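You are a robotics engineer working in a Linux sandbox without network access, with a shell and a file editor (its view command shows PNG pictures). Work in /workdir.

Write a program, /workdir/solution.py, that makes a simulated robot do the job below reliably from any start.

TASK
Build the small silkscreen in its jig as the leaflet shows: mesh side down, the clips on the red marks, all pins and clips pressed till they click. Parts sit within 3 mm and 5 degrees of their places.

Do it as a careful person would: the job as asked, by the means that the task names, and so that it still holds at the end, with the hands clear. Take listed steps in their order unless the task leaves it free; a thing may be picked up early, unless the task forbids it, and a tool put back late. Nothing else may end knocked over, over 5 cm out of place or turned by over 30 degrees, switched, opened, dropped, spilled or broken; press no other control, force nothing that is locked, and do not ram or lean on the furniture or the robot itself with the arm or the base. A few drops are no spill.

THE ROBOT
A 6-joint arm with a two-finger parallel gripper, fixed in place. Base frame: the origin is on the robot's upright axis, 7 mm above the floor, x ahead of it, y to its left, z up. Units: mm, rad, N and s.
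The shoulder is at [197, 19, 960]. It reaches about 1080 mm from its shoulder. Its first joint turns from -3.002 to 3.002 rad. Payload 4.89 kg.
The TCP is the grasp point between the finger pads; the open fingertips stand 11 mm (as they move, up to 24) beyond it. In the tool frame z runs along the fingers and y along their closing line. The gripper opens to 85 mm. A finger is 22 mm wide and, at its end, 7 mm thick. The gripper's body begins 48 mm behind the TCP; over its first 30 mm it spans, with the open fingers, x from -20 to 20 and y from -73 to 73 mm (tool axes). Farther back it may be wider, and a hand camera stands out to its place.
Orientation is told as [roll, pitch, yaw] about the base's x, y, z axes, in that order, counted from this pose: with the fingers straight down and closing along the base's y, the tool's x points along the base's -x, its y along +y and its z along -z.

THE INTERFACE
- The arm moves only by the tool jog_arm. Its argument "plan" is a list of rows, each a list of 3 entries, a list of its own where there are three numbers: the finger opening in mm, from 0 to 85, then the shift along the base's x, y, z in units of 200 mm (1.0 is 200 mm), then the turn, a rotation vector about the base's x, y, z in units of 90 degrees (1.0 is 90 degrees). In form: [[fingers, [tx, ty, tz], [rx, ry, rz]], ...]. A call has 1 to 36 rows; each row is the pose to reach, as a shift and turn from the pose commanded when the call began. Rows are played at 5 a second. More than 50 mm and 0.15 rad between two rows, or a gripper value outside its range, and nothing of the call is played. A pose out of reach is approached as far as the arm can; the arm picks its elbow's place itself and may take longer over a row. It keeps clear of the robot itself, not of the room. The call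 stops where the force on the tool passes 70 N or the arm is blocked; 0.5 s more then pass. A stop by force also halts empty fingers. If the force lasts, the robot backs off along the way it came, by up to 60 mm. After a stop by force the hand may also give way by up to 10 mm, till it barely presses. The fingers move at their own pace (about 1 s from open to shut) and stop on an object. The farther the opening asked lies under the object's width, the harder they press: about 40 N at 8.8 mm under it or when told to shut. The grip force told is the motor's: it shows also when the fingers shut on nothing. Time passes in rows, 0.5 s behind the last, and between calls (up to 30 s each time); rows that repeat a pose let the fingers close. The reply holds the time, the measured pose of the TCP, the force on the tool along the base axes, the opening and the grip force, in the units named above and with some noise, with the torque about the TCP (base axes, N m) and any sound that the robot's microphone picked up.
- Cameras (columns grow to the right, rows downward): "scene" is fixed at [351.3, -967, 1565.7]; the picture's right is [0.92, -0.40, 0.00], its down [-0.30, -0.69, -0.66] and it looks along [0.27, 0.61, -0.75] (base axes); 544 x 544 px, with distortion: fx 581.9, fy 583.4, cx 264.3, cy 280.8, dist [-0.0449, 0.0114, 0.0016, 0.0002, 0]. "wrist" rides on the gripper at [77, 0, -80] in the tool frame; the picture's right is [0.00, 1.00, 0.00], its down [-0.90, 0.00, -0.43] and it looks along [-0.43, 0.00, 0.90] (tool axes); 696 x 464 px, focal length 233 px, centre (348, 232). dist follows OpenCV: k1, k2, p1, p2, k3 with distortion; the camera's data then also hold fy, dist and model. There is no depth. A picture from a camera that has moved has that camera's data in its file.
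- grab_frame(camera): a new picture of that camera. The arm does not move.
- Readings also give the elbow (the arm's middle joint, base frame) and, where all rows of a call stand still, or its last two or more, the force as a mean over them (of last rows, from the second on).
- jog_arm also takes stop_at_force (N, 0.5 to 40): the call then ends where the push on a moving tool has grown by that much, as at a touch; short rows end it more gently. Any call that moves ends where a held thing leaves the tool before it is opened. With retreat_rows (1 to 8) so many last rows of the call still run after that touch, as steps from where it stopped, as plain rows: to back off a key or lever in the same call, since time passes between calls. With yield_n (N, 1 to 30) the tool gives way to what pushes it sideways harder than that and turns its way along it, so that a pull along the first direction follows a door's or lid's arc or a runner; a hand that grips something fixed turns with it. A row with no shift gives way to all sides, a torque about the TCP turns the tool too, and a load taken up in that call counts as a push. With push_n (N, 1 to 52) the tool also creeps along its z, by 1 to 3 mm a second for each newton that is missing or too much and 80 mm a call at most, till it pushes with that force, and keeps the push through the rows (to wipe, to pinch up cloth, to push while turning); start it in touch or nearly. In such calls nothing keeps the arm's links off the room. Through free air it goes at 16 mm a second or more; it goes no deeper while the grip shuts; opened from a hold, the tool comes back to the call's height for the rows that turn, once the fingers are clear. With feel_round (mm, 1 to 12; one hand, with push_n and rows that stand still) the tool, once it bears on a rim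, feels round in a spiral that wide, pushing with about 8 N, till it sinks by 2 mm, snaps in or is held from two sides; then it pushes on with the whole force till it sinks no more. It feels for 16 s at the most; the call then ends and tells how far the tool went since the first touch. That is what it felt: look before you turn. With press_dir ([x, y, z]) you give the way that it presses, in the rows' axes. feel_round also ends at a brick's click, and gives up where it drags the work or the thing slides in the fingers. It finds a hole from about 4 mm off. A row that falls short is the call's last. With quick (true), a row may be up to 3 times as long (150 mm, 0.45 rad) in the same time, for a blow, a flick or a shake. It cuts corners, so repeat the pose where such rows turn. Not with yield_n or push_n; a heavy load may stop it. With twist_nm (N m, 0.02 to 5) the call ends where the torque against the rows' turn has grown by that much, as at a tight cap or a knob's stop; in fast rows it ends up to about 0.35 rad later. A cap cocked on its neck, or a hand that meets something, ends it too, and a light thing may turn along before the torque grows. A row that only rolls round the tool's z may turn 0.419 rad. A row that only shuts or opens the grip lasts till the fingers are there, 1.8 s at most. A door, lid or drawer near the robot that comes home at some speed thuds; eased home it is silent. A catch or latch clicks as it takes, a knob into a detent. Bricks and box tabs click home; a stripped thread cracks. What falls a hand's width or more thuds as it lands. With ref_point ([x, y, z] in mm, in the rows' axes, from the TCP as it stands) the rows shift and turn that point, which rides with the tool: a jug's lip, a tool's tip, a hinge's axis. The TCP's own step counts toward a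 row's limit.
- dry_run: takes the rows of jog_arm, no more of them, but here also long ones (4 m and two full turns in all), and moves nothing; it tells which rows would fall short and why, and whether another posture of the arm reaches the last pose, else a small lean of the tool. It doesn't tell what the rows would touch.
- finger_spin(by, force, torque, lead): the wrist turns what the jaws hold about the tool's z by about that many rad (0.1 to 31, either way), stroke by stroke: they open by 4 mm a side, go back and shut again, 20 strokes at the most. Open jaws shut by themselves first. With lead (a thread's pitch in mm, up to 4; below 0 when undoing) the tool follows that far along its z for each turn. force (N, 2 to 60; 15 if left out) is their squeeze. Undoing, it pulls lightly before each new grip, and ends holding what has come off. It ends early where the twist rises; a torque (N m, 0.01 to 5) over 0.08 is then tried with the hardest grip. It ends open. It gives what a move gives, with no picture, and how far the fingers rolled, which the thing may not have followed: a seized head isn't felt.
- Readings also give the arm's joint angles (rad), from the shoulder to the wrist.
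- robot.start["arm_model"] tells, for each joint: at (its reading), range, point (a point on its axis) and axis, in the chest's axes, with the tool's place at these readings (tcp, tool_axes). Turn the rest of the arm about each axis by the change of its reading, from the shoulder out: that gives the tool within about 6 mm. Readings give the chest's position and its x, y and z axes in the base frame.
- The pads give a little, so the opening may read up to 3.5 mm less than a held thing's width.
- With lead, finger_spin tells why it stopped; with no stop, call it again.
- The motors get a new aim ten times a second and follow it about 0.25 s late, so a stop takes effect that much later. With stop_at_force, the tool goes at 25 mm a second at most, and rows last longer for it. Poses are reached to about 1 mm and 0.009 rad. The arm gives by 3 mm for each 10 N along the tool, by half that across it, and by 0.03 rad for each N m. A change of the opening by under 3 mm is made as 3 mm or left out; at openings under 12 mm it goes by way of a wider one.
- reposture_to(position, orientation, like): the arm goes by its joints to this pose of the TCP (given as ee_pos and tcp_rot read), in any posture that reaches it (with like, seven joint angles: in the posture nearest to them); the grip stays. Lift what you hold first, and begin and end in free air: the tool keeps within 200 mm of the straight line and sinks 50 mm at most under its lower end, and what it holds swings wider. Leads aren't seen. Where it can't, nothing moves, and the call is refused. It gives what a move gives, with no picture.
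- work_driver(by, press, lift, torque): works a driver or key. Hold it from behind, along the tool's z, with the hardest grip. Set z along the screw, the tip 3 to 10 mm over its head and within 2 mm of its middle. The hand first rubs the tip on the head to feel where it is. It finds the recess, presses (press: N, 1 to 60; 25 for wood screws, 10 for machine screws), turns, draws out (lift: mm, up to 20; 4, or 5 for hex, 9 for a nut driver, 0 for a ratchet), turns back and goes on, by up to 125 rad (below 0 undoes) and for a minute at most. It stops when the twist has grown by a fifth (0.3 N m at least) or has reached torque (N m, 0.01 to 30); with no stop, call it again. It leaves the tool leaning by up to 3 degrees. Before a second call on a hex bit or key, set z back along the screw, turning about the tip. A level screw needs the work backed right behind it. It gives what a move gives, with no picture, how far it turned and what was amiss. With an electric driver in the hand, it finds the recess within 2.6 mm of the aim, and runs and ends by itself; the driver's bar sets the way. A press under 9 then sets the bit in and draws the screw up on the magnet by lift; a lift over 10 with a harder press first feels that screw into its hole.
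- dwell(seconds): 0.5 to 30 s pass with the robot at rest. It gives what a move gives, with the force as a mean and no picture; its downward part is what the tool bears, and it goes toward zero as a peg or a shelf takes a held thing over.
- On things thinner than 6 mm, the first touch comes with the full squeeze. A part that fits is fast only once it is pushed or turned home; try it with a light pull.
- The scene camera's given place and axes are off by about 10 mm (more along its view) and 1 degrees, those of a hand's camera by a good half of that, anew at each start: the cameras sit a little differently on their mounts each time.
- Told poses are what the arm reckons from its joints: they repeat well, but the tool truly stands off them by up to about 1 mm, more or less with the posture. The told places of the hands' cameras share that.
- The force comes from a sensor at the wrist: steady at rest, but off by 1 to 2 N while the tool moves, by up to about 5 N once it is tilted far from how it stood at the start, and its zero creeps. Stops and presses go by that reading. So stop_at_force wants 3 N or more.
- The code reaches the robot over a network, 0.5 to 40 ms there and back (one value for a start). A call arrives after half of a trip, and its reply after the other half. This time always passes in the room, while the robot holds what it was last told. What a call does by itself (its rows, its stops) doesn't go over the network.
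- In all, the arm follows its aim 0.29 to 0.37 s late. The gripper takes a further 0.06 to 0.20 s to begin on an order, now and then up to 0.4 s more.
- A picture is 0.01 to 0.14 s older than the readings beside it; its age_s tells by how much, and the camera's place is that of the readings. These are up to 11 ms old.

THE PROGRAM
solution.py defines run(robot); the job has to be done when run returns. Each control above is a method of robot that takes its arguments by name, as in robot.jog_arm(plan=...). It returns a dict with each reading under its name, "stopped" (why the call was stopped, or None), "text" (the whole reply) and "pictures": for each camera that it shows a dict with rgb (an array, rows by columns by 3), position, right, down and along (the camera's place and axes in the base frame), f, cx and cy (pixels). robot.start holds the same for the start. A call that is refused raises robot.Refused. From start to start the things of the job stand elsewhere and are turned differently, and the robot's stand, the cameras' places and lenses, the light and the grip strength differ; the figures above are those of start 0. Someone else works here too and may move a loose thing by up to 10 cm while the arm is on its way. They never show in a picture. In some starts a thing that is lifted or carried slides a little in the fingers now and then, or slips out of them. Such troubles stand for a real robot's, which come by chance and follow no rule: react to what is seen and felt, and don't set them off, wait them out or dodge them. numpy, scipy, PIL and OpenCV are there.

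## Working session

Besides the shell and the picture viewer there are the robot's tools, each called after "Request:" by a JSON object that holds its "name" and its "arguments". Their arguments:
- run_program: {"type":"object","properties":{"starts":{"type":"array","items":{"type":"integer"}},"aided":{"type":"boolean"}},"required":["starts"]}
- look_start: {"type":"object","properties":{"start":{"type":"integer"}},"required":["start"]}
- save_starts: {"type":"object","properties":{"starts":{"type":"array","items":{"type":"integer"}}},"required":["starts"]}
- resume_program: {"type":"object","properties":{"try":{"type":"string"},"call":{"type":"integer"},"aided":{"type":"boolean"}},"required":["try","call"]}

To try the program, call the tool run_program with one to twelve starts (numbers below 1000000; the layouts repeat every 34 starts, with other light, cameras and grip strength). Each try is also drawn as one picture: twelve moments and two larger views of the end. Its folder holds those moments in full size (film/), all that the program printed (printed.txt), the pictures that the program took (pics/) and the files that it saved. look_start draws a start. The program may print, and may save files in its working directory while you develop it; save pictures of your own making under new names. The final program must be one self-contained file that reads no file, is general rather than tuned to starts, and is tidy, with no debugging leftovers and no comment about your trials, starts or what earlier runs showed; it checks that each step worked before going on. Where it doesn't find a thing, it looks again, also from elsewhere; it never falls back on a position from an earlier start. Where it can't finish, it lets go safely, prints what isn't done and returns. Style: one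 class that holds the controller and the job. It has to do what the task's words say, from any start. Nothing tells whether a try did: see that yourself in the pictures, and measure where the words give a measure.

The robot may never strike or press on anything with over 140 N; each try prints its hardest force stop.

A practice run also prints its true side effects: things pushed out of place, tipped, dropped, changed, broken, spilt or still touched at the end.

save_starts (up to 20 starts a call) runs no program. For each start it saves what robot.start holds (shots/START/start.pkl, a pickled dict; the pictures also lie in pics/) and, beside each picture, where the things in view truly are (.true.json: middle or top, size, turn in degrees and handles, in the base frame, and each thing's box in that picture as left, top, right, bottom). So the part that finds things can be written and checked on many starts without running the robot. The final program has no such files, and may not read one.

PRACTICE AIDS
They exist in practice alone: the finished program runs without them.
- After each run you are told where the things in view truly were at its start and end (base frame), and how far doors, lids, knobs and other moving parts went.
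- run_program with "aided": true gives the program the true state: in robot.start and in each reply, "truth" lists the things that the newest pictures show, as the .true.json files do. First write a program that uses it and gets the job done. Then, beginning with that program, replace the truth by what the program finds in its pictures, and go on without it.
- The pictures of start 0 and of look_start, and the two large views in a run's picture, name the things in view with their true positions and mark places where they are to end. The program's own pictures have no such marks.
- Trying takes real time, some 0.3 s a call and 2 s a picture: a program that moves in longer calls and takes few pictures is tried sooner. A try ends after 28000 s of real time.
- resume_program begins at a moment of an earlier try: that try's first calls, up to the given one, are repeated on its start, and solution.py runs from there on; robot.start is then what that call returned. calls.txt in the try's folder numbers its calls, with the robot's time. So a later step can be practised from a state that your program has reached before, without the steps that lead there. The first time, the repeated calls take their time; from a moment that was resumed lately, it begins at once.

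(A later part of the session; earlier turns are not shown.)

```bash
cd /workdir && cat src/e_detect.py src/f_grasp.py src/k_motion.py
```

```text
# ---- Finding parts ----

def resting(kind, turn):
    """A part turned by a rotation vector, standing on the ground with its middle over the origin."""
    points = SHAPES[kind].edges[:, 0] @ rot(turn).T
    low, high = points.min(axis=0), points.max(axis=0)
    return pose(np.r_[-(low + high)[:2] / 2 * (kind != "pin"), -low[2]], turn)


# A lying pin rests on its tip, balances on its head's side, or leans on something.
PIN_TILTS = (1.326, 1.6, 1.86)
PIN_LYING, PIN_STANDING = resting("pin", PIN_TILTS[0] * Y), resting("pin", np.pi * Y)
RESTS = {kind: [resting(kind, np.pi * turn) for turn in (0 * X, X / 2, X, Y / 2)[:count]]
         for kind, count in (("panel", 1), ("long bar", 3), ("short bar", 3), ("clip", 4))}
RESTS["pin"] = [PIN_LYING, PIN_STANDING]

# Where a thing shows its colour, and its bounds of lightness, redness and yellowness against the jig's board.
COLOURS = {"jig": ([(x, y, 0) for x in (-60, -20, 20, 60) for y in (-40, 0, 40)], None, None),
           "long bar": ([(x, 0, 12) for x in range(-50, 51, 20)], (-0.3, -0.25, -1), (1, 0.2, 1)),
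           "short bar": ([(x, 0, 12) for x in range(-50, 51, 20)], (-0.9, -0.05, -1), (0.15, 0.45, 1)),
           "panel": ([(x, y, 1) for x in (-40, 0, 40) for y in (-20, 20)], (-1, -0.4, -0.05), (1, 0.1, 2)),
           "clip": ([(x, y, 13.5) for x in (-10, 0, 10) for y in (-5, 5)], (-2, 0.3, -2), (1, 2, 1)),
           "pin": ([(x, y, 5.5) for x, y in 3 * np.array(CORNERS)], (-1.9, -0.27, -0.5), (-0.55, -0.05, -0.15))}


def plan_maps(views, frame, xs, ys, blockers=NO_BOXES):
    """Edge directions (as doubled angles) and log colours on a level plane, averaged over the views."""
    edges, colours, total, height = 0.0, 0.0, 1e-6, frame[2, 3] + 4
    bodies = [np.maximum(corners, (-np.inf, -np.inf, height)) for corners in corners_of(blockers) if corners[:, 2].max() > height]
    for view in views:
        image, valid = rectify(view, view.tones, uncovered(view, bodies) + np.float32(0.003) * view.free, frame, xs, ys)
        eye = apply(inverse(frame), view.camera[:3, 3])
        square = (xs - eye[0]) ** 2 + (ys[:, None] - eye[1]) ** 2 + eye[2] ** 2
        weight = (cv2.erode(valid, np.ones((3, 3))) * (eye[2] * 250 / square) ** 2.5).astype(np.float32)[..., None]
        right, up = cv2.Sobel(image, -1, 1, 0, scale=0.25), cv2.Sobel(image, -1, 0, 1, scale=0.25)
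        xx, xy, yy = ((a * b).sum(axis=2) for a, b in ((right, right), (right, up), (up, up)))
        edges = edges + weight * np.dstack([xx - yy, 2 * xy]) / (xx + yy + 0.8)[..., None]
        colours = colours + weight * np.log(np.maximum(image @ UNMIX, 3) ** 2)
        total = total + weight
    return SimpleNamespace(edges=cv2.GaussianBlur(edges / (total + 0.01), (0, 0), 0.7), colours=colours / total, xs=xs, ys=ys)


def plan_area(views, middle, reach):
    """A patch of the bench to search in some views, with room for its maps at each height."""
    xs, ys = (np.arange(at - half, at + half, 1.5) for at, half in zip(middle, reach))
    return SimpleNamespace(views=views, xs=xs, ys=ys, maps={})


def spot_leaflet(maps):
    """The best match for the foot of a leaflet, a long step from dark to white."""
    light, step = maps.colours.min(axis=2), maps.xs[1] - maps.xs[0]
    best = (-np.inf, None)
    for angle in range(-30, 31):
        turn = cv2.getRotationMatrix2D((light.shape[1] / 2, light.shape[0] / 2), angle, 1.0)
        level = cv2.blur(cv2.warpAffine(light, turn, light.shape[::-1], borderMode=cv2.BORDER_REPLICATE), (1, 3))
        score = cv2.blur(np.tanh(2 * (level[4:] - level[:-4])), (int(420 / step), 1), borderType=cv2.BORDER_CONSTANT)
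        row, column = np.unravel_index(score.argmax(), score.shape)
        if score[row, column] > best[0]:
            x, y = cv2.invertAffineTransform(turn) @ (column, row + 2, 1) * step + (maps.xs[0], maps.ys[0])
            best = (score[row, column], pose((x, y, 0), Z * np.radians(angle)))
    return best


def stencils(kind):
    """For each way that a part can rest, the edge samples that show from above and the height where they lie."""
    if kind == "pin":
        outlines = [(PIN_LYING, pin_outline(apply(inverse(PIN_LYING), 300 * Z + X)), 7),
                    (PIN_STANDING, np.array(ring(0, 0, 0, 3.5)), 24), (PIN_STANDING, np.array(ring(0, 0, 0, 8)), 7)]
    else:
        outlines, edges = [], SHAPES[kind].edges
        for rest in RESTS[kind]:
            heights = apply(rest, edges[:, 0])[:, 2]
            outlines.append((rest, edges[(edges[:, 2] @ rest[2, :3] > 0.9) & (heights > heights.max() - 1)], heights.max()))
    return [SimpleNamespace(kind=kind, rest=rest, points=apply(rest, edges[:, 0]), tangents=edges[:, 1] @ rest[:3, :3].T, height=height)
            for rest, edges, height in outlines]


def pin_shading(maps, yaw):
    """How much each cell looks like a bright shaft with a dark head lying toward yaw."""
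    light, step = maps.colours.mean(axis=2), maps.xs[1] - maps.xs[0]

    def at(x, y, blur):
        shift = np.c_[np.eye(2), -(rot(Z * yaw) @ (x, y, 0))[:2] / step]
        return cv2.warpAffine(cv2.GaussianBlur(light, (0, 0), blur / step), shift, light.shape[::-1], borderMode=cv2.BORDER_REPLICATE)

    head, shaft = at(6, 0, 2.5), np.minimum(at(-6, 0, 1.2), at(-11, 0, 1.2))
    around = sum(np.clip(at(x, y, 1.5) - head, -0.3, 0.3) for x, y in ((6, 12), (6, -12), (16, 0)))
    return np.clip((shaft - head) / 0.5, 0, 1) * np.clip(0.5 + around / 1.2, 0, 1)


def hues(colours):
    """Lightness, redness and yellowness from log colours."""
    return colours @ np.array([[1 / 3, 1, 0], [1 / 3, -1, 1], [1 / 3, 0, -1]])


def colour_match(kind, relative):
    """How well hues, taken against the board's, suit a kind of part (0.2 to 1)."""
    _, low, high = COLOURS[kind]
    excess = (relative - np.clip(relative, low, high)) / (0.2, 0.07, 0.09)
    return 0.2 + 0.8 * np.nan_to_num(np.exp(-(excess ** 2).sum(axis=-1)))


def candidates(maps, stencil, board):
    """Likely places (x, y, yaw) for a stencil on the maps of a plane, the best first."""
    kind, rest, points, tangents = stencil.kind, stencil.rest, stencil.points, stencil.tangents
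    step, reach = maps.xs[1] - maps.xs[0], np.linalg.norm(points[:, :2], axis=1).max()
    half = int(reach / step) + 2
    padded = cv2.copyMakeBorder(maps.edges, half, half, half, half, cv2.BORDER_CONSTANT)
    period = np.pi if abs(rest[2, 2]) > 0.9 else 2 * np.pi
    best, best_yaw = np.zeros((2,) + maps.edges.shape[:2], np.float32)
    for yaw in np.linspace(0, period, int(period * reach / 3.6), endpoint=False):
        cells = np.round(points @ rot(Z * yaw).T / step).astype(int) + half
        doubled = 2 * (np.arctan2(tangents[:, 1], tangents[:, 0]) + yaw)
        kernel = np.zeros((2 * half + 1, 2 * half + 1, 2), np.float32)
        np.add.at(kernel, (cells[:, 1], cells[:, 0]), -np.c_[np.cos(doubled), np.sin(doubled)] / len(points))
        score = cv2.matchTemplate(padded, kernel, cv2.TM_CCORR) * (pin_shading(maps, yaw) if rest is PIN_LYING else 1)
        best_yaw[score > best] = yaw
        best = np.maximum(best, score)
    found = []
    for row, column in zip(*np.nonzero((best >= cv2.dilate(best, np.ones((9, 9)))) & (best > 0.05))):
        x, y, yaw = maps.xs[column], maps.ys[row], float(best_yaw[row, column])
        cells = apply(pose(turn=Z * yaw) @ rest, COLOURS[kind][0])[:, :2] / step + (column, row)
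        found.append((best[row, column] * colour_match(kind, hues(sample(maps.colours, cells)) - board).mean(), x, y, yaw))
    return [entry[1:] for entry in sorted(found, reverse=True)]


def nearest(views, item, count):
    """The views that see a thing best."""
    middle = item.pose[None, :3, 3]
    ranked = sorted(views, key=lambda view: norm(view.camera[:3, 3] - middle) + 150 * (sample(view.free, project(view, middle))[0] == 0))
    return ranked[:count]


def tint(item, points, views, blockers):
    """The hues at points in a thing's frame; NaN if they can't be seen."""
    points, found = apply(item.pose, points), []
    for view in views:
        pixels = project(view, points)
        seen = (sample(view.free, pixels) > 0) & ~hidden(view.camera[:3, 3], points, blockers)
        found += list(np.log(sample(view.rgb, pixels)[seen] + 5))
    return hues(np.median(found, axis=0)) if found else np.full(3, np.nan)


def in_hole(item):
    """Whether this is a pin with its head up, as it can only stand in a hole."""
    return item.kind == "pin" and item.pose[2, 2] > 0.9


def merit(item, views, blockers, board):
    """How sure it is, by edges, by colour and by the room that other things leave, that a part is there (0 to 1)."""
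    colour = tint(item, COLOURS[item.kind][0], views, blockers)
    sure = support(item, views, blockers, 0.0) * colour_match(item.kind, colour - board)
    if in_hole(item):
        return float(sure)
    if item.kind == "pin":
        shine = tint(item, [(0, 0, z) for z in (-7, -10, -13)], views, blockers)[0] - colour[0]
        sure *= np.clip(np.nan_to_num(shine) / 0.45, 0.3, 1)
    return float(sure * np.clip((gaps(bulk([item]), blockers).min() + 6) / 3.5, 0, 1))


def tilted(pin, tilt):
    """A lying pin's pose with its head where it is, at another tilt."""
    out = pose(turn=Z * heading(pin, 2)) @ resting("pin", tilt * Y)
    ground = apply(pin, SHAPES["pin"].edges[:, 0])[:, 2].min()
    return shifted(out, (apply(pin, 5.5 * Z) - apply(out, 5.5 * Z)) * (1, 1, 0) + ground * Z)


def variants(item):
    """A part's pose and the poses that it is easily mistaken for."""
    if item.kind == "pin":
        return [tilted(item.pose, tilt) for tilt in PIN_TILTS] if abs(item.pose[2, 2]) < 0.7 else [item.pose]
    poses = [item.pose]
    if item.kind != "panel":
        poses.append(item.pose @ pose(SHAPES[item.kind].edges[:, 0, 2].max() * Z, np.pi * X))
    if item.askew and item.kind.endswith("bar"):
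        poses += [shifted(poses[1], s * 10 * Z) for s in SIGNS]
        poses += [nudged(item.pose, np.r_[0, 0, 0, s * 0.1 * np.cross(Z, item.pose[:3, 0])]) for s in SIGNS]
    return poses


def settle(item, views, blockers, board, slack):
    """Fits a part that lies flat or askew to the views, from each of its variants, and rates it."""
    lying = item.kind == "pin" and abs(item.pose[2, 2]) < 0.7
    tries = [thing(item.kind, start) for start in variants(item)]
    for other in tries:
        tilt = 0.15 if item.askew else 0.06 if lying else 0.01
        radii = [radius for radius in (9, 7, 5, 4, 3, 3, 2, 2, 1.5) if radius <= slack + 1 + 3 * item.askew]
        fit(other, views, (slack, slack, 4.0 if item.askew else 0.5, tilt, tilt, 0.2), radii, blockers)
        if lying:
            other.pose = pose(other.pose[:3, 3], Z * heading(other.pose, 2)) @ pose(turn=np.arccos(other.pose[2, 2]) * Y)
        other.merit = merit(other, views, blockers, board)
    best = max(tries, key=lambda other: other.merit)
    item.pose, item.merit = best.pose, best.merit


# ---- Grasps ----

def pinches(item):
    """Where a part can be pinched: point and closing line in its frame, width, the pads' depth under the point, cost."""
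    if item.kind == "pin":
        up = item.pose[2, :3]
        depth = 8 * norm(up[:2]) + 5.5 * abs(up[2]) - 1.6
        lines = [rot(Z * angle) @ X for angle in np.arange(6) * np.pi / 6] if abs(up[2]) > 0.9 else [unit(np.cross(up, Z))]
        if up[2] < -0.9:
            return [(-8 * Z, line, 8.0, 6.0, 0.0) for line in lines]
        return [(6.5 * Z, line, 16.0, depth + up[2] - less, less / 2) for line in lines for less in (0, 2)]
    if item.kind == "clip":
        holds = [(0, X, 36.2), (14, Y, 24.0), (-14, Y, 24.0)] + [(0, Y, 24.0)] * int(item.pose[2, 2] > -0.7)
        return [(np.array([x, 0, 7.5]), line, width, depth, 5.5 - depth + abs(x) / 10) for x, line, width in holds
                for depth in (5.0, 1.0) if x * item.pose[2, 0] > -5]
    if item.kind == "panel":
        return [(np.array([x, s * 54.15, 16]), Y, 6.1, 5.0, abs(x) / 40) for s in SIGNS for x in (0, -16, 16, -32, 32)] \
            + [(np.array([s * 79.15, y, 16]), X, 6.1, 5.0, 1 + abs(y) / 20) for s in SIGNS for y in (0, -16, 16)]
    line, width = (Y, 22.0) if abs(item.pose[2, 1]) < 0.7 else (Z, BAR_HEIGHT)
    return [(np.array([x, 0, 10]), line, width, depth, abs(x) / 40 + (6 - depth) / 6)
            for x in (0, -14, 14, -28, 28, -42, 42) for depth in (6.0, -2.0 if item.pose[2, 2] > 0.7 else -4.0)]


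def grasps(item):
    """The ways to take a part as it lies, each with the tool's pose in the part's frame."""
    found = []
    leans = np.arange(-0.84, 0.85, 0.12) if item.kind in SMALL and item.pose[2, 2] < 0.7 else (0.0, 0.2, -0.2, 0.4, -0.4, 0.6, -0.6)
    for (point, line, width, depth, cost), lean, flip in itertools.product(pinches(item), leans, SIGNS):
        line = flip * item.pose[:3, :3] @ line
        if abs(line[2]) < 0.5:
            along = rot(line * lean) @ unit(line * line[2] - Z)
            axes = np.c_[np.cross(line, along), line, along]
            sine, cosine = abs(np.sin(lean)), np.cos(lean)
            aside = np.clip(11 - (depth - 5 * cosine) / max(sine, 1e-6), 0, 6) * (lean != 0)
            inside = (depth - (11 - aside) * sine) / cosine
            spot = np.array([-np.sign(axes[2, 0]) * aside, 0, fingertip(width) - inside])
            tool = pose(apply(item.pose, point) - axes @ spot, axes)
            found.append(SimpleNamespace(tool=inverse(item.pose) @ tool, width=width, exact=True, cost=cost + (item.kind == "pin" and axes[:, 0] @ item.pose[:3, 2] > 0)))
    return found


def rough_grasps(item):
    """Pinches from any side that hold a part well enough to fetch it out of a tight or far spot."""
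    points, found = apply(item.pose, SHAPES[item.kind].edges[:, 0]), []
    middle, ground = points.mean(axis=0), points[:, 2].min()
    leans = [lean for lean in np.arange(0, 1.0, 0.14) if posture(tool_pose(middle + 20 * Z, 0, lean * outward(middle))).stretch < FULL_STRETCH]
    for yaw, lean, aside, lift in itertools.product(np.arange(24) * np.pi / 12, leans[:4], range(-15, 16, 3), (1.6, 5.0)):
        tool = tool_pose(middle, yaw, lean * outward(middle))
        local = (points - middle) @ tool[:3, :3]
        between_pads = local[abs(local[:, 0] - aside) < 12, 1]
        if len(between_pads) < 10 or np.ptp(between_pads) > 50:
            continue
        width, centre = np.ptp(between_pads), (between_pads.min() + between_pads.max()) / 2
        lowest = apply(tool, [(aside + s * 11, centre + t * (width / 2 + 12), fingertip(width)) for s, t in CORNERS])[:, 2].min()
        shift = np.array([aside, centre, (ground + lift - lowest) / tool[2, 2]])
        local = local - shift
        margin = np.minimum(11 - abs(local[:, 0]), fingertip(width) + 1 - local[:, 2])
        left, right = ((margin > 2.5) & (s * local[:, 1] > width / 2 - 0.7) for s in SIGNS)
        if left.any() and right.any():
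            skew = np.linalg.norm(local[left, None, ::2] - local[right, ::2], axis=2).min() / width
            if skew < 0.5:
                cost = 1.0 + 4 * skew + max(0.0, 5 - min(margin[left].max(), margin[right].max())) / 2
                found.append(SimpleNamespace(tool=inverse(item.pose) @ tool @ pose(shift), width=width, exact=False, cost=cost))
    return found


def twins(kind, place):
    """The poses in which a part looks the same as at place."""
    return [place @ pose(turn=Z * angle) for angle in np.linspace(0, 2 * np.pi, 24 if kind == "pin" else 2, endpoint=False)]


class Trouble(Exception):
    """A step didn't work out."""


class Builder:
    """The controller and the job."""

    def __init__(self, robot):
        self.robot, self.clicks = robot, 0
        self.read(robot.start)
        self.aim, self.opening = self.tool, 85.0
        self.mount = np.eye(4)
        self.jig = self.rack = self.board = self.held = self.grip = None
        self.leaflets, self.loose, self.built, self.doubted = [], [], [], []
        self.chance = np.random.default_rng(0)
        self.setbacks = 0

    # ---- Moving ----

    def read(self, reply):
        self.reply = reply
        self.tool = pose(reply["ee_pos"], Rotation.from_euler("xyz", reply["tcp_rot"]).as_matrix() @ DOWN)
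        self.force = np.array(reply.get("mean force", reply["wrist_force"]), float)
        self.width = reply["width"]
        self.listen(reply)

    def listen(self, reply):
        self.clicks += "snap" in reply.get("text", "").partition("heard")[2]
        return reply

    def play(self, poses, **options):
        """Runs through the poses, one a row. False if the arm was stopped or fell short."""
        while poses:
            turns = np.cumsum([norm(rotvec(b @ inverse(a))) for a, b in zip([self.aim] + poses, poses[:36])])
            count = int((turns < 2.9).sum())
            twists = [difference(row, self.aim) for row in poses[:count]]
            plan = [[float(self.opening), (twist[:3] / 200).tolist(), (twist[3:] / (np.pi / 2)).tolist()] for twist in twists]
            self.read(self.robot.jog_arm(plan=plan, **options))
            self.aim, poses = poses[count - 1], poses[count:]
            off = difference(self.tool, self.aim)
            short = "out of reach" in self.reply["text"] or (norm(off[:3]) > 12 + norm(self.force) and not poses)
            if self.reply["stopped"] or short or "yield_n" in options:
                self.aim = self.tool
                return False
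        return True

    def go(self, *goals, step=47.0, **options):
        """Moves straight from goal to goal and comes to rest."""
        poses = [row for a, b in zip((self.aim,) + goals, goals) for row in between(a, b, step)]
        arrived = self.play(poses + poses[-1:], **options)
        if arrived and norm(self.force) < 2.5:
            off, slack = difference(self.tool, self.aim), np.repeat([0.75, 0.0065], 3)
            self.aim = nudged(self.aim, off - np.clip(off, -slack, slack))
        return arrived

    def set_fingers(self, opening):
        self.opening = opening
        self.play([self.aim] * 2)

    def at_jig(self, x, y, z=0.0, yaw=0.0):
        return self.jig.pose @ pose((x, y, z), Z * yaw)

    def bench(self):
        return self.jig.pose[2, 3] - BOARD

    def things(self, *without):
        return [item for item in [self.jig, self.rack] + self.loose + self.built if all(item is not other for other in without)]

    def vacancies(self, kind):
        """The numbers of the places that still wait for a part of this kind."""
        return [slot for slot in range(len(PLACES[kind])) if not any((item.kind, item.slot) == (kind, slot) for item in self.built)]

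    def obstacles(self, *without):
        """Boxes for all that stands in the way, but for the things named; the last one is the bench."""
        table = moved(self.jig.pose, [box((-2000, 2000), (-340, 900), (-300, -BOARD))])
        return np.concatenate([bulk(self.things(*without)), self.leaflets, table])

    def room(self, tool, obstacles, load=True):
        """How far arm, hand and what it holds stay from the obstacles; very low if out of reach."""
        if not posture(tool).feasible:
            return -100.0
        boxes = [moved(tool, hand_boxes(max(self.opening, self.width))), arm_boxes(tool)]
        if self.held and load:
            boxes.append(moved(tool @ self.grip, SHAPES[self.held.kind].boxes))
        return gaps(np.concatenate(boxes), obstacles).min()

    def travel(self, goal, opening=None):
        """Goes to a pose in free air by the lowest way that keeps clear of everything."""
        obstacles, start = self.obstacles(), self.aim
        obstacles[-1, 3] += 10 * Z
        self.opening = self.opening if opening is None else opening
        need = min(14.0, self.room(start, obstacles) - 1.5, self.room(goal, obstacles) - 1.5)
        front = self.at_jig(0, -130)[:3, 3]

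        def raised(tool, height, inward):
            return shifted(tool, height * Z + inward * unit((front - tool[:3, 3]) * (1, 1, 0)))

        ways = [[goal]] + [[raised(start, *lift), raised(goal, *lift), goal]
                           for lift in ((25, 0), (50, 15), (90, 40), (60, 120), (140, 90))]
        halfway = tool_pose(front + 190 * Z, (lean_and_yaw(start)[1] + lean_and_yaw(goal)[1]) / 2)
        ways += [[raised(start, *lift), halfway, raised(goal, *lift), goal] for lift in ((40, 10), (90, 60))]
        best = (-np.inf, None)
        for way in ways:
            room = min(self.room(row, obstacles) for a, b in zip([start] + way, way) for row in between(a, b, 25.0))
            best = max(best, (room, way), key=lambda entry: entry[0])
            if room >= need:
                break
        if best[0] < min(need, 2.0):
            raise Trouble("no free way")
        if not self.go(*best[1]):
            raise Trouble("stopped on the way")
```

```bash
cd /workdir && cat src/l_look.py src/m_find.py
```

```text
    # ---- Looking ----

    def snap(self):
        picture = self.listen(self.robot.grab_frame(camera="wrist"))["pictures"]["wrist"]
        return make_view(picture, self.tool, self.width, self.mount)

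    def look_at(self, point, distance, yaws, lean=np.zeros(3), slant=0.14):
        """Takes a picture of a point, leaning outward as far as the reach asks for."""
        obstacles, now = self.obstacles(), lean_and_yaw(self.aim)[1]
        for extra in np.arange(0, 1.0, 0.14):
            tools = [tool_pose(point, yaw, lean + extra * outward(point)) @ pose((slant * distance - 76, 0, 80 - distance)) for yaw in yaws]
            tools = [tool for tool in tools if self.room(tool, obstacles) > 15]
            if tools:
                self.travel(min(tools, key=lambda tool: abs(lean_and_yaw(tool)[1] - now)))
                return self.snap()
        return None

    def settle_on(self, place):
        """Takes a rough place for the jig, and until they are seen, usual places for rack and leaflets."""
        self.jig = thing("jig", place)
        self.rack = thing("rack", self.at_jig(*RACK_AT, -BOARD))
        self.leaflets = [leaflet_box(self.at_jig(0, 130, -BOARD), 900)]

    def find_jig(self):
        """Spots the jig with the scene camera and pins it down with the hand's camera."""
        picture, home = self.robot.start["pictures"]["scene"], self.aim
        for swing in (0.7, -0.7, 1.3, -1.3, 0.0):
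            score, place = spot_jig(make_view(picture), (BENCH_GUESS + 15) * Z, 1100, 4.0)
            if score > 0.1:
                self.settle_on(shifted(place, -5 * Z))
                view = self.look_at(self.at_jig(0, -15)[:3, 3], 290, [heading(place) + np.pi / 2])
                found = view and max((spot_jig(view, place[:3, 3] + rise * Z, 220, 2.5) for rise in (-14, 0, 14)), key=lambda entry: entry[0])
                if found and found[0] > 0.05:
                    self.jig.pose = shifted(found[1], -8 * Z)
                    fit(self.jig, [view], (8, 8, 15, 0.015, 0.015, 0.05), (9, 8, 6, 5, 4, 3, 2, 1.5))
                    if support(self.jig, [view]) > 0.45:
                        self.settle_on(pose(self.jig.pose[:3, 3], Z * heading(self.jig.pose)))
                        return view
                self.travel(home)
            aside = pose(60 * X) @ pose(turn=Z * swing) @ pose(-60 * X) @ shifted(home, 60 * Z)
            if posture(aside).feasible:
                self.go(aside, stop_at_force=15)
            picture = self.robot.grab_frame(camera="scene")["pictures"]["scene"]
        raise Trouble("the jig was not found")

    def reseat(self, views, mount, place):
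        """Takes a new seat of the camera on the hand, and a new place of the jig."""
        self.mount, self.jig.pose = mount, place
        for view in views:
            view.camera = view.told @ mount

    def adjust(self, views, radii, height_spread):
        """Fits the jig's place and the camera's seat together; tells how well each view then agrees."""
        spread = np.array([20, 20, height_spread, 1e-5, 1e-5, 0.1, 6, 6, 12, 0.015, 0.015, 0.015])
        start = self.jig.pose
        for radius in radii:
            matrix, vector = map(sum, zip(*[evidence(view, self.jig, radius, NO_BOXES) for view in views]))
            gone = np.r_[difference(self.jig.pose, start), difference(self.mount, np.eye(4))]
            change = np.linalg.solve(matrix + np.diag(spread ** -2), vector - gone * spread ** -2)
            self.reseat(views, self.mount @ pose(change[6:9], change[9:]), nudged(self.jig.pose, change[:6]))
        return [support(self.jig, [view]) for view in views]

    def align(self, views):
        """Adjusts from several guesses at the camera's seat, and keeps the best outcome."""
        mount, place, tries = self.mount, self.jig.pose, []
        for offset in itertools.product((0, 6, -6), (0, 6, -6), [0]):
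            self.reseat(views, shifted(mount, offset), shifted(place, views[0].told[:3, :3] @ offset))
            tries.append((sum(self.adjust(views, (14, 12, 9, 7, 5, 3, 2), 20)), self.mount, self.jig.pose))
        self.reseat(views, *max(tries, key=lambda entry: entry[0])[1:])

    def calibrate(self, first):
        """Learns the camera's seat from views of the jig all round, and the jig's height by touch."""
        views = [first]
        for turn, distance, lean in ((0.8, 200, 0.0), (2.2, 180, 0.0), (-0.8, 190, 0.3), (-2.2, 170, 0.0)):
            yaw = posture(first.tool).swing + turn
            view = self.look_at(self.at_jig(0, -10)[:3, 3], distance, [yaw], lean * self.jig.pose[:3, 0])
            if view:
                views.append(view)
                self.align(views)
        for x in (0, -55, 55):
            touch = tool_pose(self.at_jig(x, -30, fingertip(0) - PAD_GIVE)[:3, 3], lean_and_yaw(self.aim)[1])
            self.travel(shifted(touch, 30 * Z), 0.0)
            self.set_fingers(0.0)
            touched = not self.go(shifted(touch, -20 * Z), step=4.0, stop_at_force=4)
            rise = self.tool[2, 3] - touch[2, 3]
            self.go(shifted(self.aim, 50 * Z))
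            if touched and abs(rise) < 12:
                self.reseat(views, shifted(self.mount, rise * first.told[2, :3]), shifted(self.jig.pose, rise * Z))
                if min(self.adjust(views, (4, 3, 2, 1.5, 1.5), 0.01)) > 0.4:
                    self.settle_on(self.jig.pose)
                    return views
        raise Trouble("the jig could not be measured")

    def survey(self, spots, distance=270):
        """Pictures of the bench from above some spots, given in the jig's frame."""
        self.opening = 85.0
        yaw = heading(self.jig.pose) + np.pi / 2
        views = [self.look_at(self.at_jig(x, y, -BOARD)[:3, 3], distance, [yaw]) for x, y in spots]
        return [view for view in views if view]

    def guesses(self, kind, area, thorough):
        """Rated guesses where a part lies in an area: the usual way on the bench, or also turned over or on other things."""
        known, blockers, found = self.obstacles(), bulk(self.things()), []
        for level, stencil in itertools.product(LEVELS, stencils(kind)) if thorough else [(0.0, stencils(kind)[0])]:
            height = 3.5 * round((level + stencil.height) / 3.5)
            if height not in area.maps:
                area.maps[height] = plan_maps(area.views, self.at_jig(0, 0, height - BOARD), area.xs, area.ys, blockers)
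            flips = (0, np.pi) if abs(stencil.rest[2, 2]) < 0.1 else (0,)
            items = (thing(kind, self.at_jig(x, y, level - BOARD, yaw + flip) @ stencil.rest)
                     for x, y, yaw in candidates(area.maps[height], stencil, self.board) for flip in flips)
            items = (item for item in items if gaps(bulk([item])[:1], known).min() > -5 and gaps(bulk([item]), known).min() < 4)
            for item in itertools.islice(items, 24 if stencil.rest is PIN_LYING and not level else 8):
                item.askew = level > 0
                settle(item, nearest(area.views, item, 4), blockers, self.board, 3)
                x, y, _ = apply(inverse(self.jig.pose), item.pose[:3, 3])
                item.merit *= 0.7 ** ((abs(x) > 345 or y > 150) + sum(norm(item.pose[:3, 3] - spot) < 8 for spot in self.doubted))
                found.append(item)
        return sorted(filter(self.is_new, found), key=lambda item: -item.merit)

    def is_new(self, item):
        """Whether a guess is none of the parts that are known already."""
        return all(norm(middle_of(item) - middle_of(other)) > 12 for other in self.things() if other.kind == item.kind)

    def find(self, views):
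        """Looks in the views for the parts that are missing: first for the plain cases, then for the rest."""
        area = plan_area(views, (20, -35), (420, 260))
        for thorough, kind in itertools.product((False, True), RESTS):
            for item in self.guesses(kind, area, thorough) if self.missing(kind) else []:
                likely = item.merit > (LIKELY if thorough else SURE)[kind]
                if likely and self.missing(kind) and self.is_new(item) and gaps(bulk([item]), bulk(self.loose)).min() > -4:
                    self.loose.append(item)

    def missing(self, kind):
        return len(self.vacancies(kind)) > sum(item.kind == kind for item in self.loose)

    def first_look(self):
        """Measures the jig, the leaflet and the parts."""
        close = self.calibrate(self.find_jig())
        views, ground = self.survey(SURVEY, 245), self.at_jig(0, 0, -BOARD)
        self.adjust(close + views, (2, 1.5, 1.5), 0.01)
        self.settle_on(self.jig.pose)
        self.board = tint(self.jig, COLOURS["jig"][0], views, NO_BOXES)
        score, foot = spot_leaflet(plan_maps(views, ground, np.arange(-470, 470, 1.5), np.arange(40, 290, 1.5)))
        if score > 0.5:
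            self.leaflets = [leaflet_box(ground @ foot)] + [leaflet_box(self.at_jig(x, 105, -BOARD), 300) for x in (640, -760)]
        self.find(views)
        log("found", " ".join("%s %.2f" % (item.kind[:2], item.merit) for item in self.loose), "missing", [kind for kind in PLACES if self.missing(kind)], views[0].n, views[-1].n)

    def check_jig(self):
        """Looks whether the parts that aren't fast yet still sit in the jig, and whether a pin stands in a hole."""
        fast = {"long bar": "pin", "short bar": "pin", "panel": "clip"}
        for item in self.built[::-1]:
            if item.kind in fast and len(self.vacancies(fast[item.kind])) == 4 and not self.seated(item):
                self.built = [other for other in self.built if other is not item]
        for slot in [] if self.vacancies("long bar") or self.vacancies("short bar") else self.vacancies("pin"):
            tries = [thing("pin", shifted(self.place_of("pin", slot), rise * Z)) for rise in (0, 6, 11, 15)]
            views = self.close_ups(tries[1])
            for pin in tries:
                pin.askew, pin.slot = True, slot
                settle(pin, views, bulk(self.things()), self.board, 2)
            pin = max(tries, key=lambda pin: pin.merit * in_hole(pin))
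            log("  hole", slot, [v.n for v in views], "merit %.2f" % pin.merit, difference(pin.pose, self.place_of("pin", slot))[:5])
            if in_hole(pin) and pin.merit > SURE["pin"]:
                self.loose.append(pin)

    def look_again(self):
        """Looks the bench over anew, from other spots each time, and closely where the hand is."""
        here = apply(inverse(self.jig.pose), self.tool[:3, 3])[:2]
        spots = [here + offset for offset in ((-45, -35), (45, -35), (45, 35), (-45, 35))]
        views = self.survey(spots, 190) + self.survey(np.array(SURVEY) + self.chance.uniform(-25, 25, 2), 245)
        self.loose = []
        self.find(views)
        built = len(self.built)
        self.check_jig()
        if len(self.built) < built:
            self.find(views)
        log("found", " ".join("%s %.2f" % (item.kind[:2], item.merit) for item in self.loose), "missing", [kind for kind in PLACES if self.missing(kind)], views[0].n, views[-1].n)
```

```bash
cd /workdir && cat src/n_job.py
```

```text
    # ---- Planning ----

    def strain(self, tool, width, obstacles):
        """The cost of having the hand at a pose round something of that width, and the opening that fits there."""
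        lean = 1 + tool[2, 2]
        arm = lean < 0.55 and posture(tool)
        if not (arm and arm.feasible and posture(shifted(tool, HOVER * Z)).feasible) or gaps(arm_boxes(tool), obstacles).min() < 10:
            return np.inf, width
        best = (np.inf, width)
        for spare in (16, 10, 6):
            boxes = moved(tool, np.concatenate([hand_boxes(width)[:2], hand_boxes(width + spare)]))
            free = gaps(boxes, obstacles) - np.repeat([0, 1, 5], [4, 10, 3])
            if free.min() > 0.6 - 0.3 * self.setbacks:
                near = min(free[4:].min(), gaps(boxes[:4], obstacles[:-1]).min())
                best = min(best, ((16 - spare) / 12 + max(0.0, 4 - near) ** 2 / 6, width + spare))
                if near > 3:
                    break
        return best[0] + lean + 12 * lean ** 2 + max(0.0, abs(arm.roll) - 2.4) + max(0.0, arm.stretch - 780) / 30, best[1]

    def plan(self, item, options, goals):
        """The cheapest of some grasps of a part with which it can be let go at one of the goals."""
        obstacles, best = self.obstacles(item), SimpleNamespace(cost=np.inf)
        for grasp in options:
            cost, grasp.opening = self.strain(item.pose @ grasp.tool, grasp.width, obstacles)
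            grasp.cost += cost + self.chance.uniform(0, min(self.setbacks + max(item.fetched - 1, 0), 4) / 2)
        for grasp, goal in itertools.product(sorted(options, key=lambda grasp: grasp.cost), goals):
            if grasp.cost + goal.cost < best.cost - 0.05:
                cost, release = self.strain(goal.pose @ grasp.tool, grasp.width, obstacles)
                if grasp.cost + goal.cost + cost < best.cost:
                    best = SimpleNamespace(cost=grasp.cost + goal.cost + cost, grasp=grasp, goal=goal, release=release)
        return best

    def place_of(self, kind, slot):
        """Where a part belongs, going by the parts that it has to fit."""
        place = self.jig.pose @ PLACES[kind][slot]
        bars = [bar for bar in self.built if bar.kind.endswith("bar")]
        if kind == "pin":
            holes = [apply(bar.pose, (x, 0, BAR_HEIGHT)) for bar in bars if bar.kind == "short bar" for x in (-69, 69)]
            return shifted(place, (min(holes, key=lambda hole: norm(hole - place[:3, 3])) - place[:3, 3]) * (1, 1, 0))
        if kind.endswith("bar"):
            return shifted(place, 0.45 * unit(place[:3, 3] - self.jig.pose[:3, 3]))
        return self.frame() @ PLACES[kind][slot]

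    def frame(self):
        """The jig's frame, shifted and turned to where the four bars lie in it."""
        bars = [bar for bar in self.built if bar.kind.endswith("bar")]
        offsets = [apply(inverse(self.jig.pose), bar.pose[:3, 3]) - PLACES[bar.kind][bar.slot][:3, 3] for bar in bars]
        turns = [wrap(2 * (heading(bar.pose) - heading(self.jig.pose @ PLACES[bar.kind][bar.slot]))) / 2 for bar in bars]
        return self.at_jig(*np.mean(offsets, axis=0)[:2], 0.0, np.mean(turns))

    def goals(self, kind):
        """The poses in which a part can be let go at a free place, or a little over it."""
        return [SimpleNamespace(pose=shifted(twin, (LET_GO[kind] + lift) * Z), slot=slot, lift=lift, cost=lift / 2)
                for lift in (0, 3) for slot in self.vacancies(kind) for twin in twins(kind, self.place_of(kind, slot))]

    def clearings(self, item):
        """Free spots with a heading, on the bench or the jig's board, where a part would be easy to take; each with a cost."""
        pin, obstacles = item.kind == "pin", self.obstacles(item)
        half = np.maximum(abs(SHAPES[item.kind].edges[:, 0, :2]).max(axis=0), 18)
        footprint = [box((-half[0], half[0]), (-half[1], half[1]), (0, 2))]
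        spots = apply(self.jig.pose, [(x, y, -BOARD) for x in range(-280, 281, 15) for y in range(-195, 61, 15)])
        turns = (0, 0.6, -0.6, 1.2, -1.2) if item.kind in SMALL else np.arange(-6, 6) * np.pi / 12
        frames = np.array([pose(spot, Z * (np.arctan2(-spot[1], -spot[0]) + turn)) for spot in spots for turn in turns] + [self.jig.pose])
        prints, spots = np.concatenate([moved(frame, footprint) for frame in frames]), frames[:, :3, 3]
        free = np.r_[gaps(prints[:-1], obstacles[:-1], 50.0), gaps(prints[-1:], obstacles[1:-1], 50.0) - 200 * (item.kind in SMALL)]
        x, y, _ = np.moveaxis(apply(inverse(self.jig.pose), corners_of(prints)), 2, 0)
        brink = np.maximum(-215 - y.min(axis=1), abs(x).max(axis=1) - 320)
        worth = free - abs(np.linalg.norm(spots[:, :2], axis=1) - 650) / 15 + np.minimum(y.mean(axis=1) + 150, 0) / 3
        tried = np.linalg.norm(spots - item.pose[:3, 3], axis=1) < 60 * (item.fetched > 1)
        worth[(free < 3) | (brink > 0) | tried] = -np.inf
        reach_in, found = [tool_pose((16, 0, 27), yaw, 0.84 * Y * pin) for yaw in (0, np.pi)], []
        while len(found) < 20 and worth.max() > -np.inf:
            apart = np.linalg.norm(spots - spots[worth.argmax()], axis=1)
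            for index in np.flatnonzero((apart < 1) & (worth > -np.inf)):
                costs = [min(self.strain(frames[index] @ pose(turn=Z * roll) @ tool, 16.0, obstacles)[0] + k for k, tool in enumerate(reach_in))
                         for roll in (-0.35, 0, 0.35)]
                astray = 1 + frames[index, :2, 0] @ unit(spots[index, :2])
                found.append((astray / 2 - worth[index] / 20 + np.minimum(costs, 8).mean(), frames[index]))
            worth[apart < 70] = -np.inf
        found.sort(key=lambda entry: entry[0])
        return [(cost - found[0][0], frame) for cost, frame in found[:8]]

    def stages(self, item):
        """Poses in a clearing in which to let a part go: the right way up, tipping toward that, or as it lies."""
        pin, lowest = item.kind == "pin", apply(item.pose, SHAPES[item.kind].edges[:, 0])[:, 2].min()
        tipping = [tilt * Y for tilt in PIN_TILTS[1:]] if pin else [s * (0.6 + side) * X for s in SIGNS for side in (0, np.pi / 2)]
        rests = RESTS[item.kind] + [resting(item.kind, turn) for turn in tipping if pin or item.kind.endswith("bar")]
        rests = [twin for rest in rests for twin in twins(item.kind, rest)
                 if twin[2, 2] > max(item.pose[2, 2] - 0.5, -0.6) and (not pin or abs(twin[2, 1]) < 0.01 or item.pose[2, 2] < -0.9)]
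        if not item.fetched:
            rests.append(pose((0, 0, item.pose[2, 3] - lowest), rot(-Z * heading(item.pose, 2 * pin)) @ item.pose[:3, :3]))
        return [SimpleNamespace(pose=shifted(frame, lift * Z) @ rest, slot=None, lift=lift,
                                cost=cost + lift / 3 + 12 * int(1.3 - pin - rest[2, 2]) + pin * max(0.0, 0.7 - 3 * rest[2, 2]))
                for cost, frame in self.clearings(item) for lift in (1, 4, 7) for rest in rests]

    def stroke(self, item):
        """Start and end of the best stroke of the shut fingertips that pushes a part toward free bench."""
        points, others, obstacles = apply(item.pose, SHAPES[item.kind].edges[:, 0]), self.obstacles(item), self.obstacles()
        middle, best = points.mean(axis=0), (np.inf, None)
        for angle, turn, lean in itertools.product(np.arange(16) * np.pi / 8, np.arange(4) * np.pi / 2, (0, 0.2, 0.4, 0.55, 0.7)):
            push = rot(Z * angle) @ X
            tool = tool_pose(middle, angle + turn, lean * outward(middle)) @ pose(-fingertip(0) * Z)
            tool = shifted(tool, (points[:, 2].min() + 2 - corners_of(moved(tool, hand_boxes(6)[:2]))[..., 2].min()) * Z)
            in_the_way = abs((points - middle) @ np.cross(Z, push)) < 14
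            start = shifted(tool, (((points - middle) @ push)[in_the_way].min(initial=0) - 17) * push)
            end = shifted(start, 45 * push)
            cost = self.strain(start, 0.0, obstacles)[0] + self.strain(end, 0.0, others)[0] + self.chance.uniform(0, 0.5)
            free = [gaps(moved(pose(way * push), bulk([item])), others[:-1]).min() for way in (15, 30, 45)]
            x, y, _ = apply(inverse(self.jig.pose), middle + 45 * push)
            cost += abs(norm(end[:2, 3]) - 650) / 15 - free[-1] / 8 + max(0.0, -170 - y, abs(x) - 270) / 5
            if min(free) > 0 and cost < best[0]:
                best = (cost, (start, end))
        return best[1]

    def detour(self, item):
        stages = self.stages(item)
        way = self.plan(item, grasps(item), stages)
        if way.cost > 2.5:
            way = min(way, self.plan(item, rough_grasps(item), stages), key=lambda option: option.cost)
        way.cost += 5.0
        return way

    def choose(self, item):
        """The best way for a part: straight to a place, or to a spot where it can be taken better."""
        way = self.plan(item, grasps(item), self.goals(item.kind))
        return way if way.cost < 6.0 + 3 * item.fetched else min(way, self.detour(item), key=lambda option: option.cost)
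```

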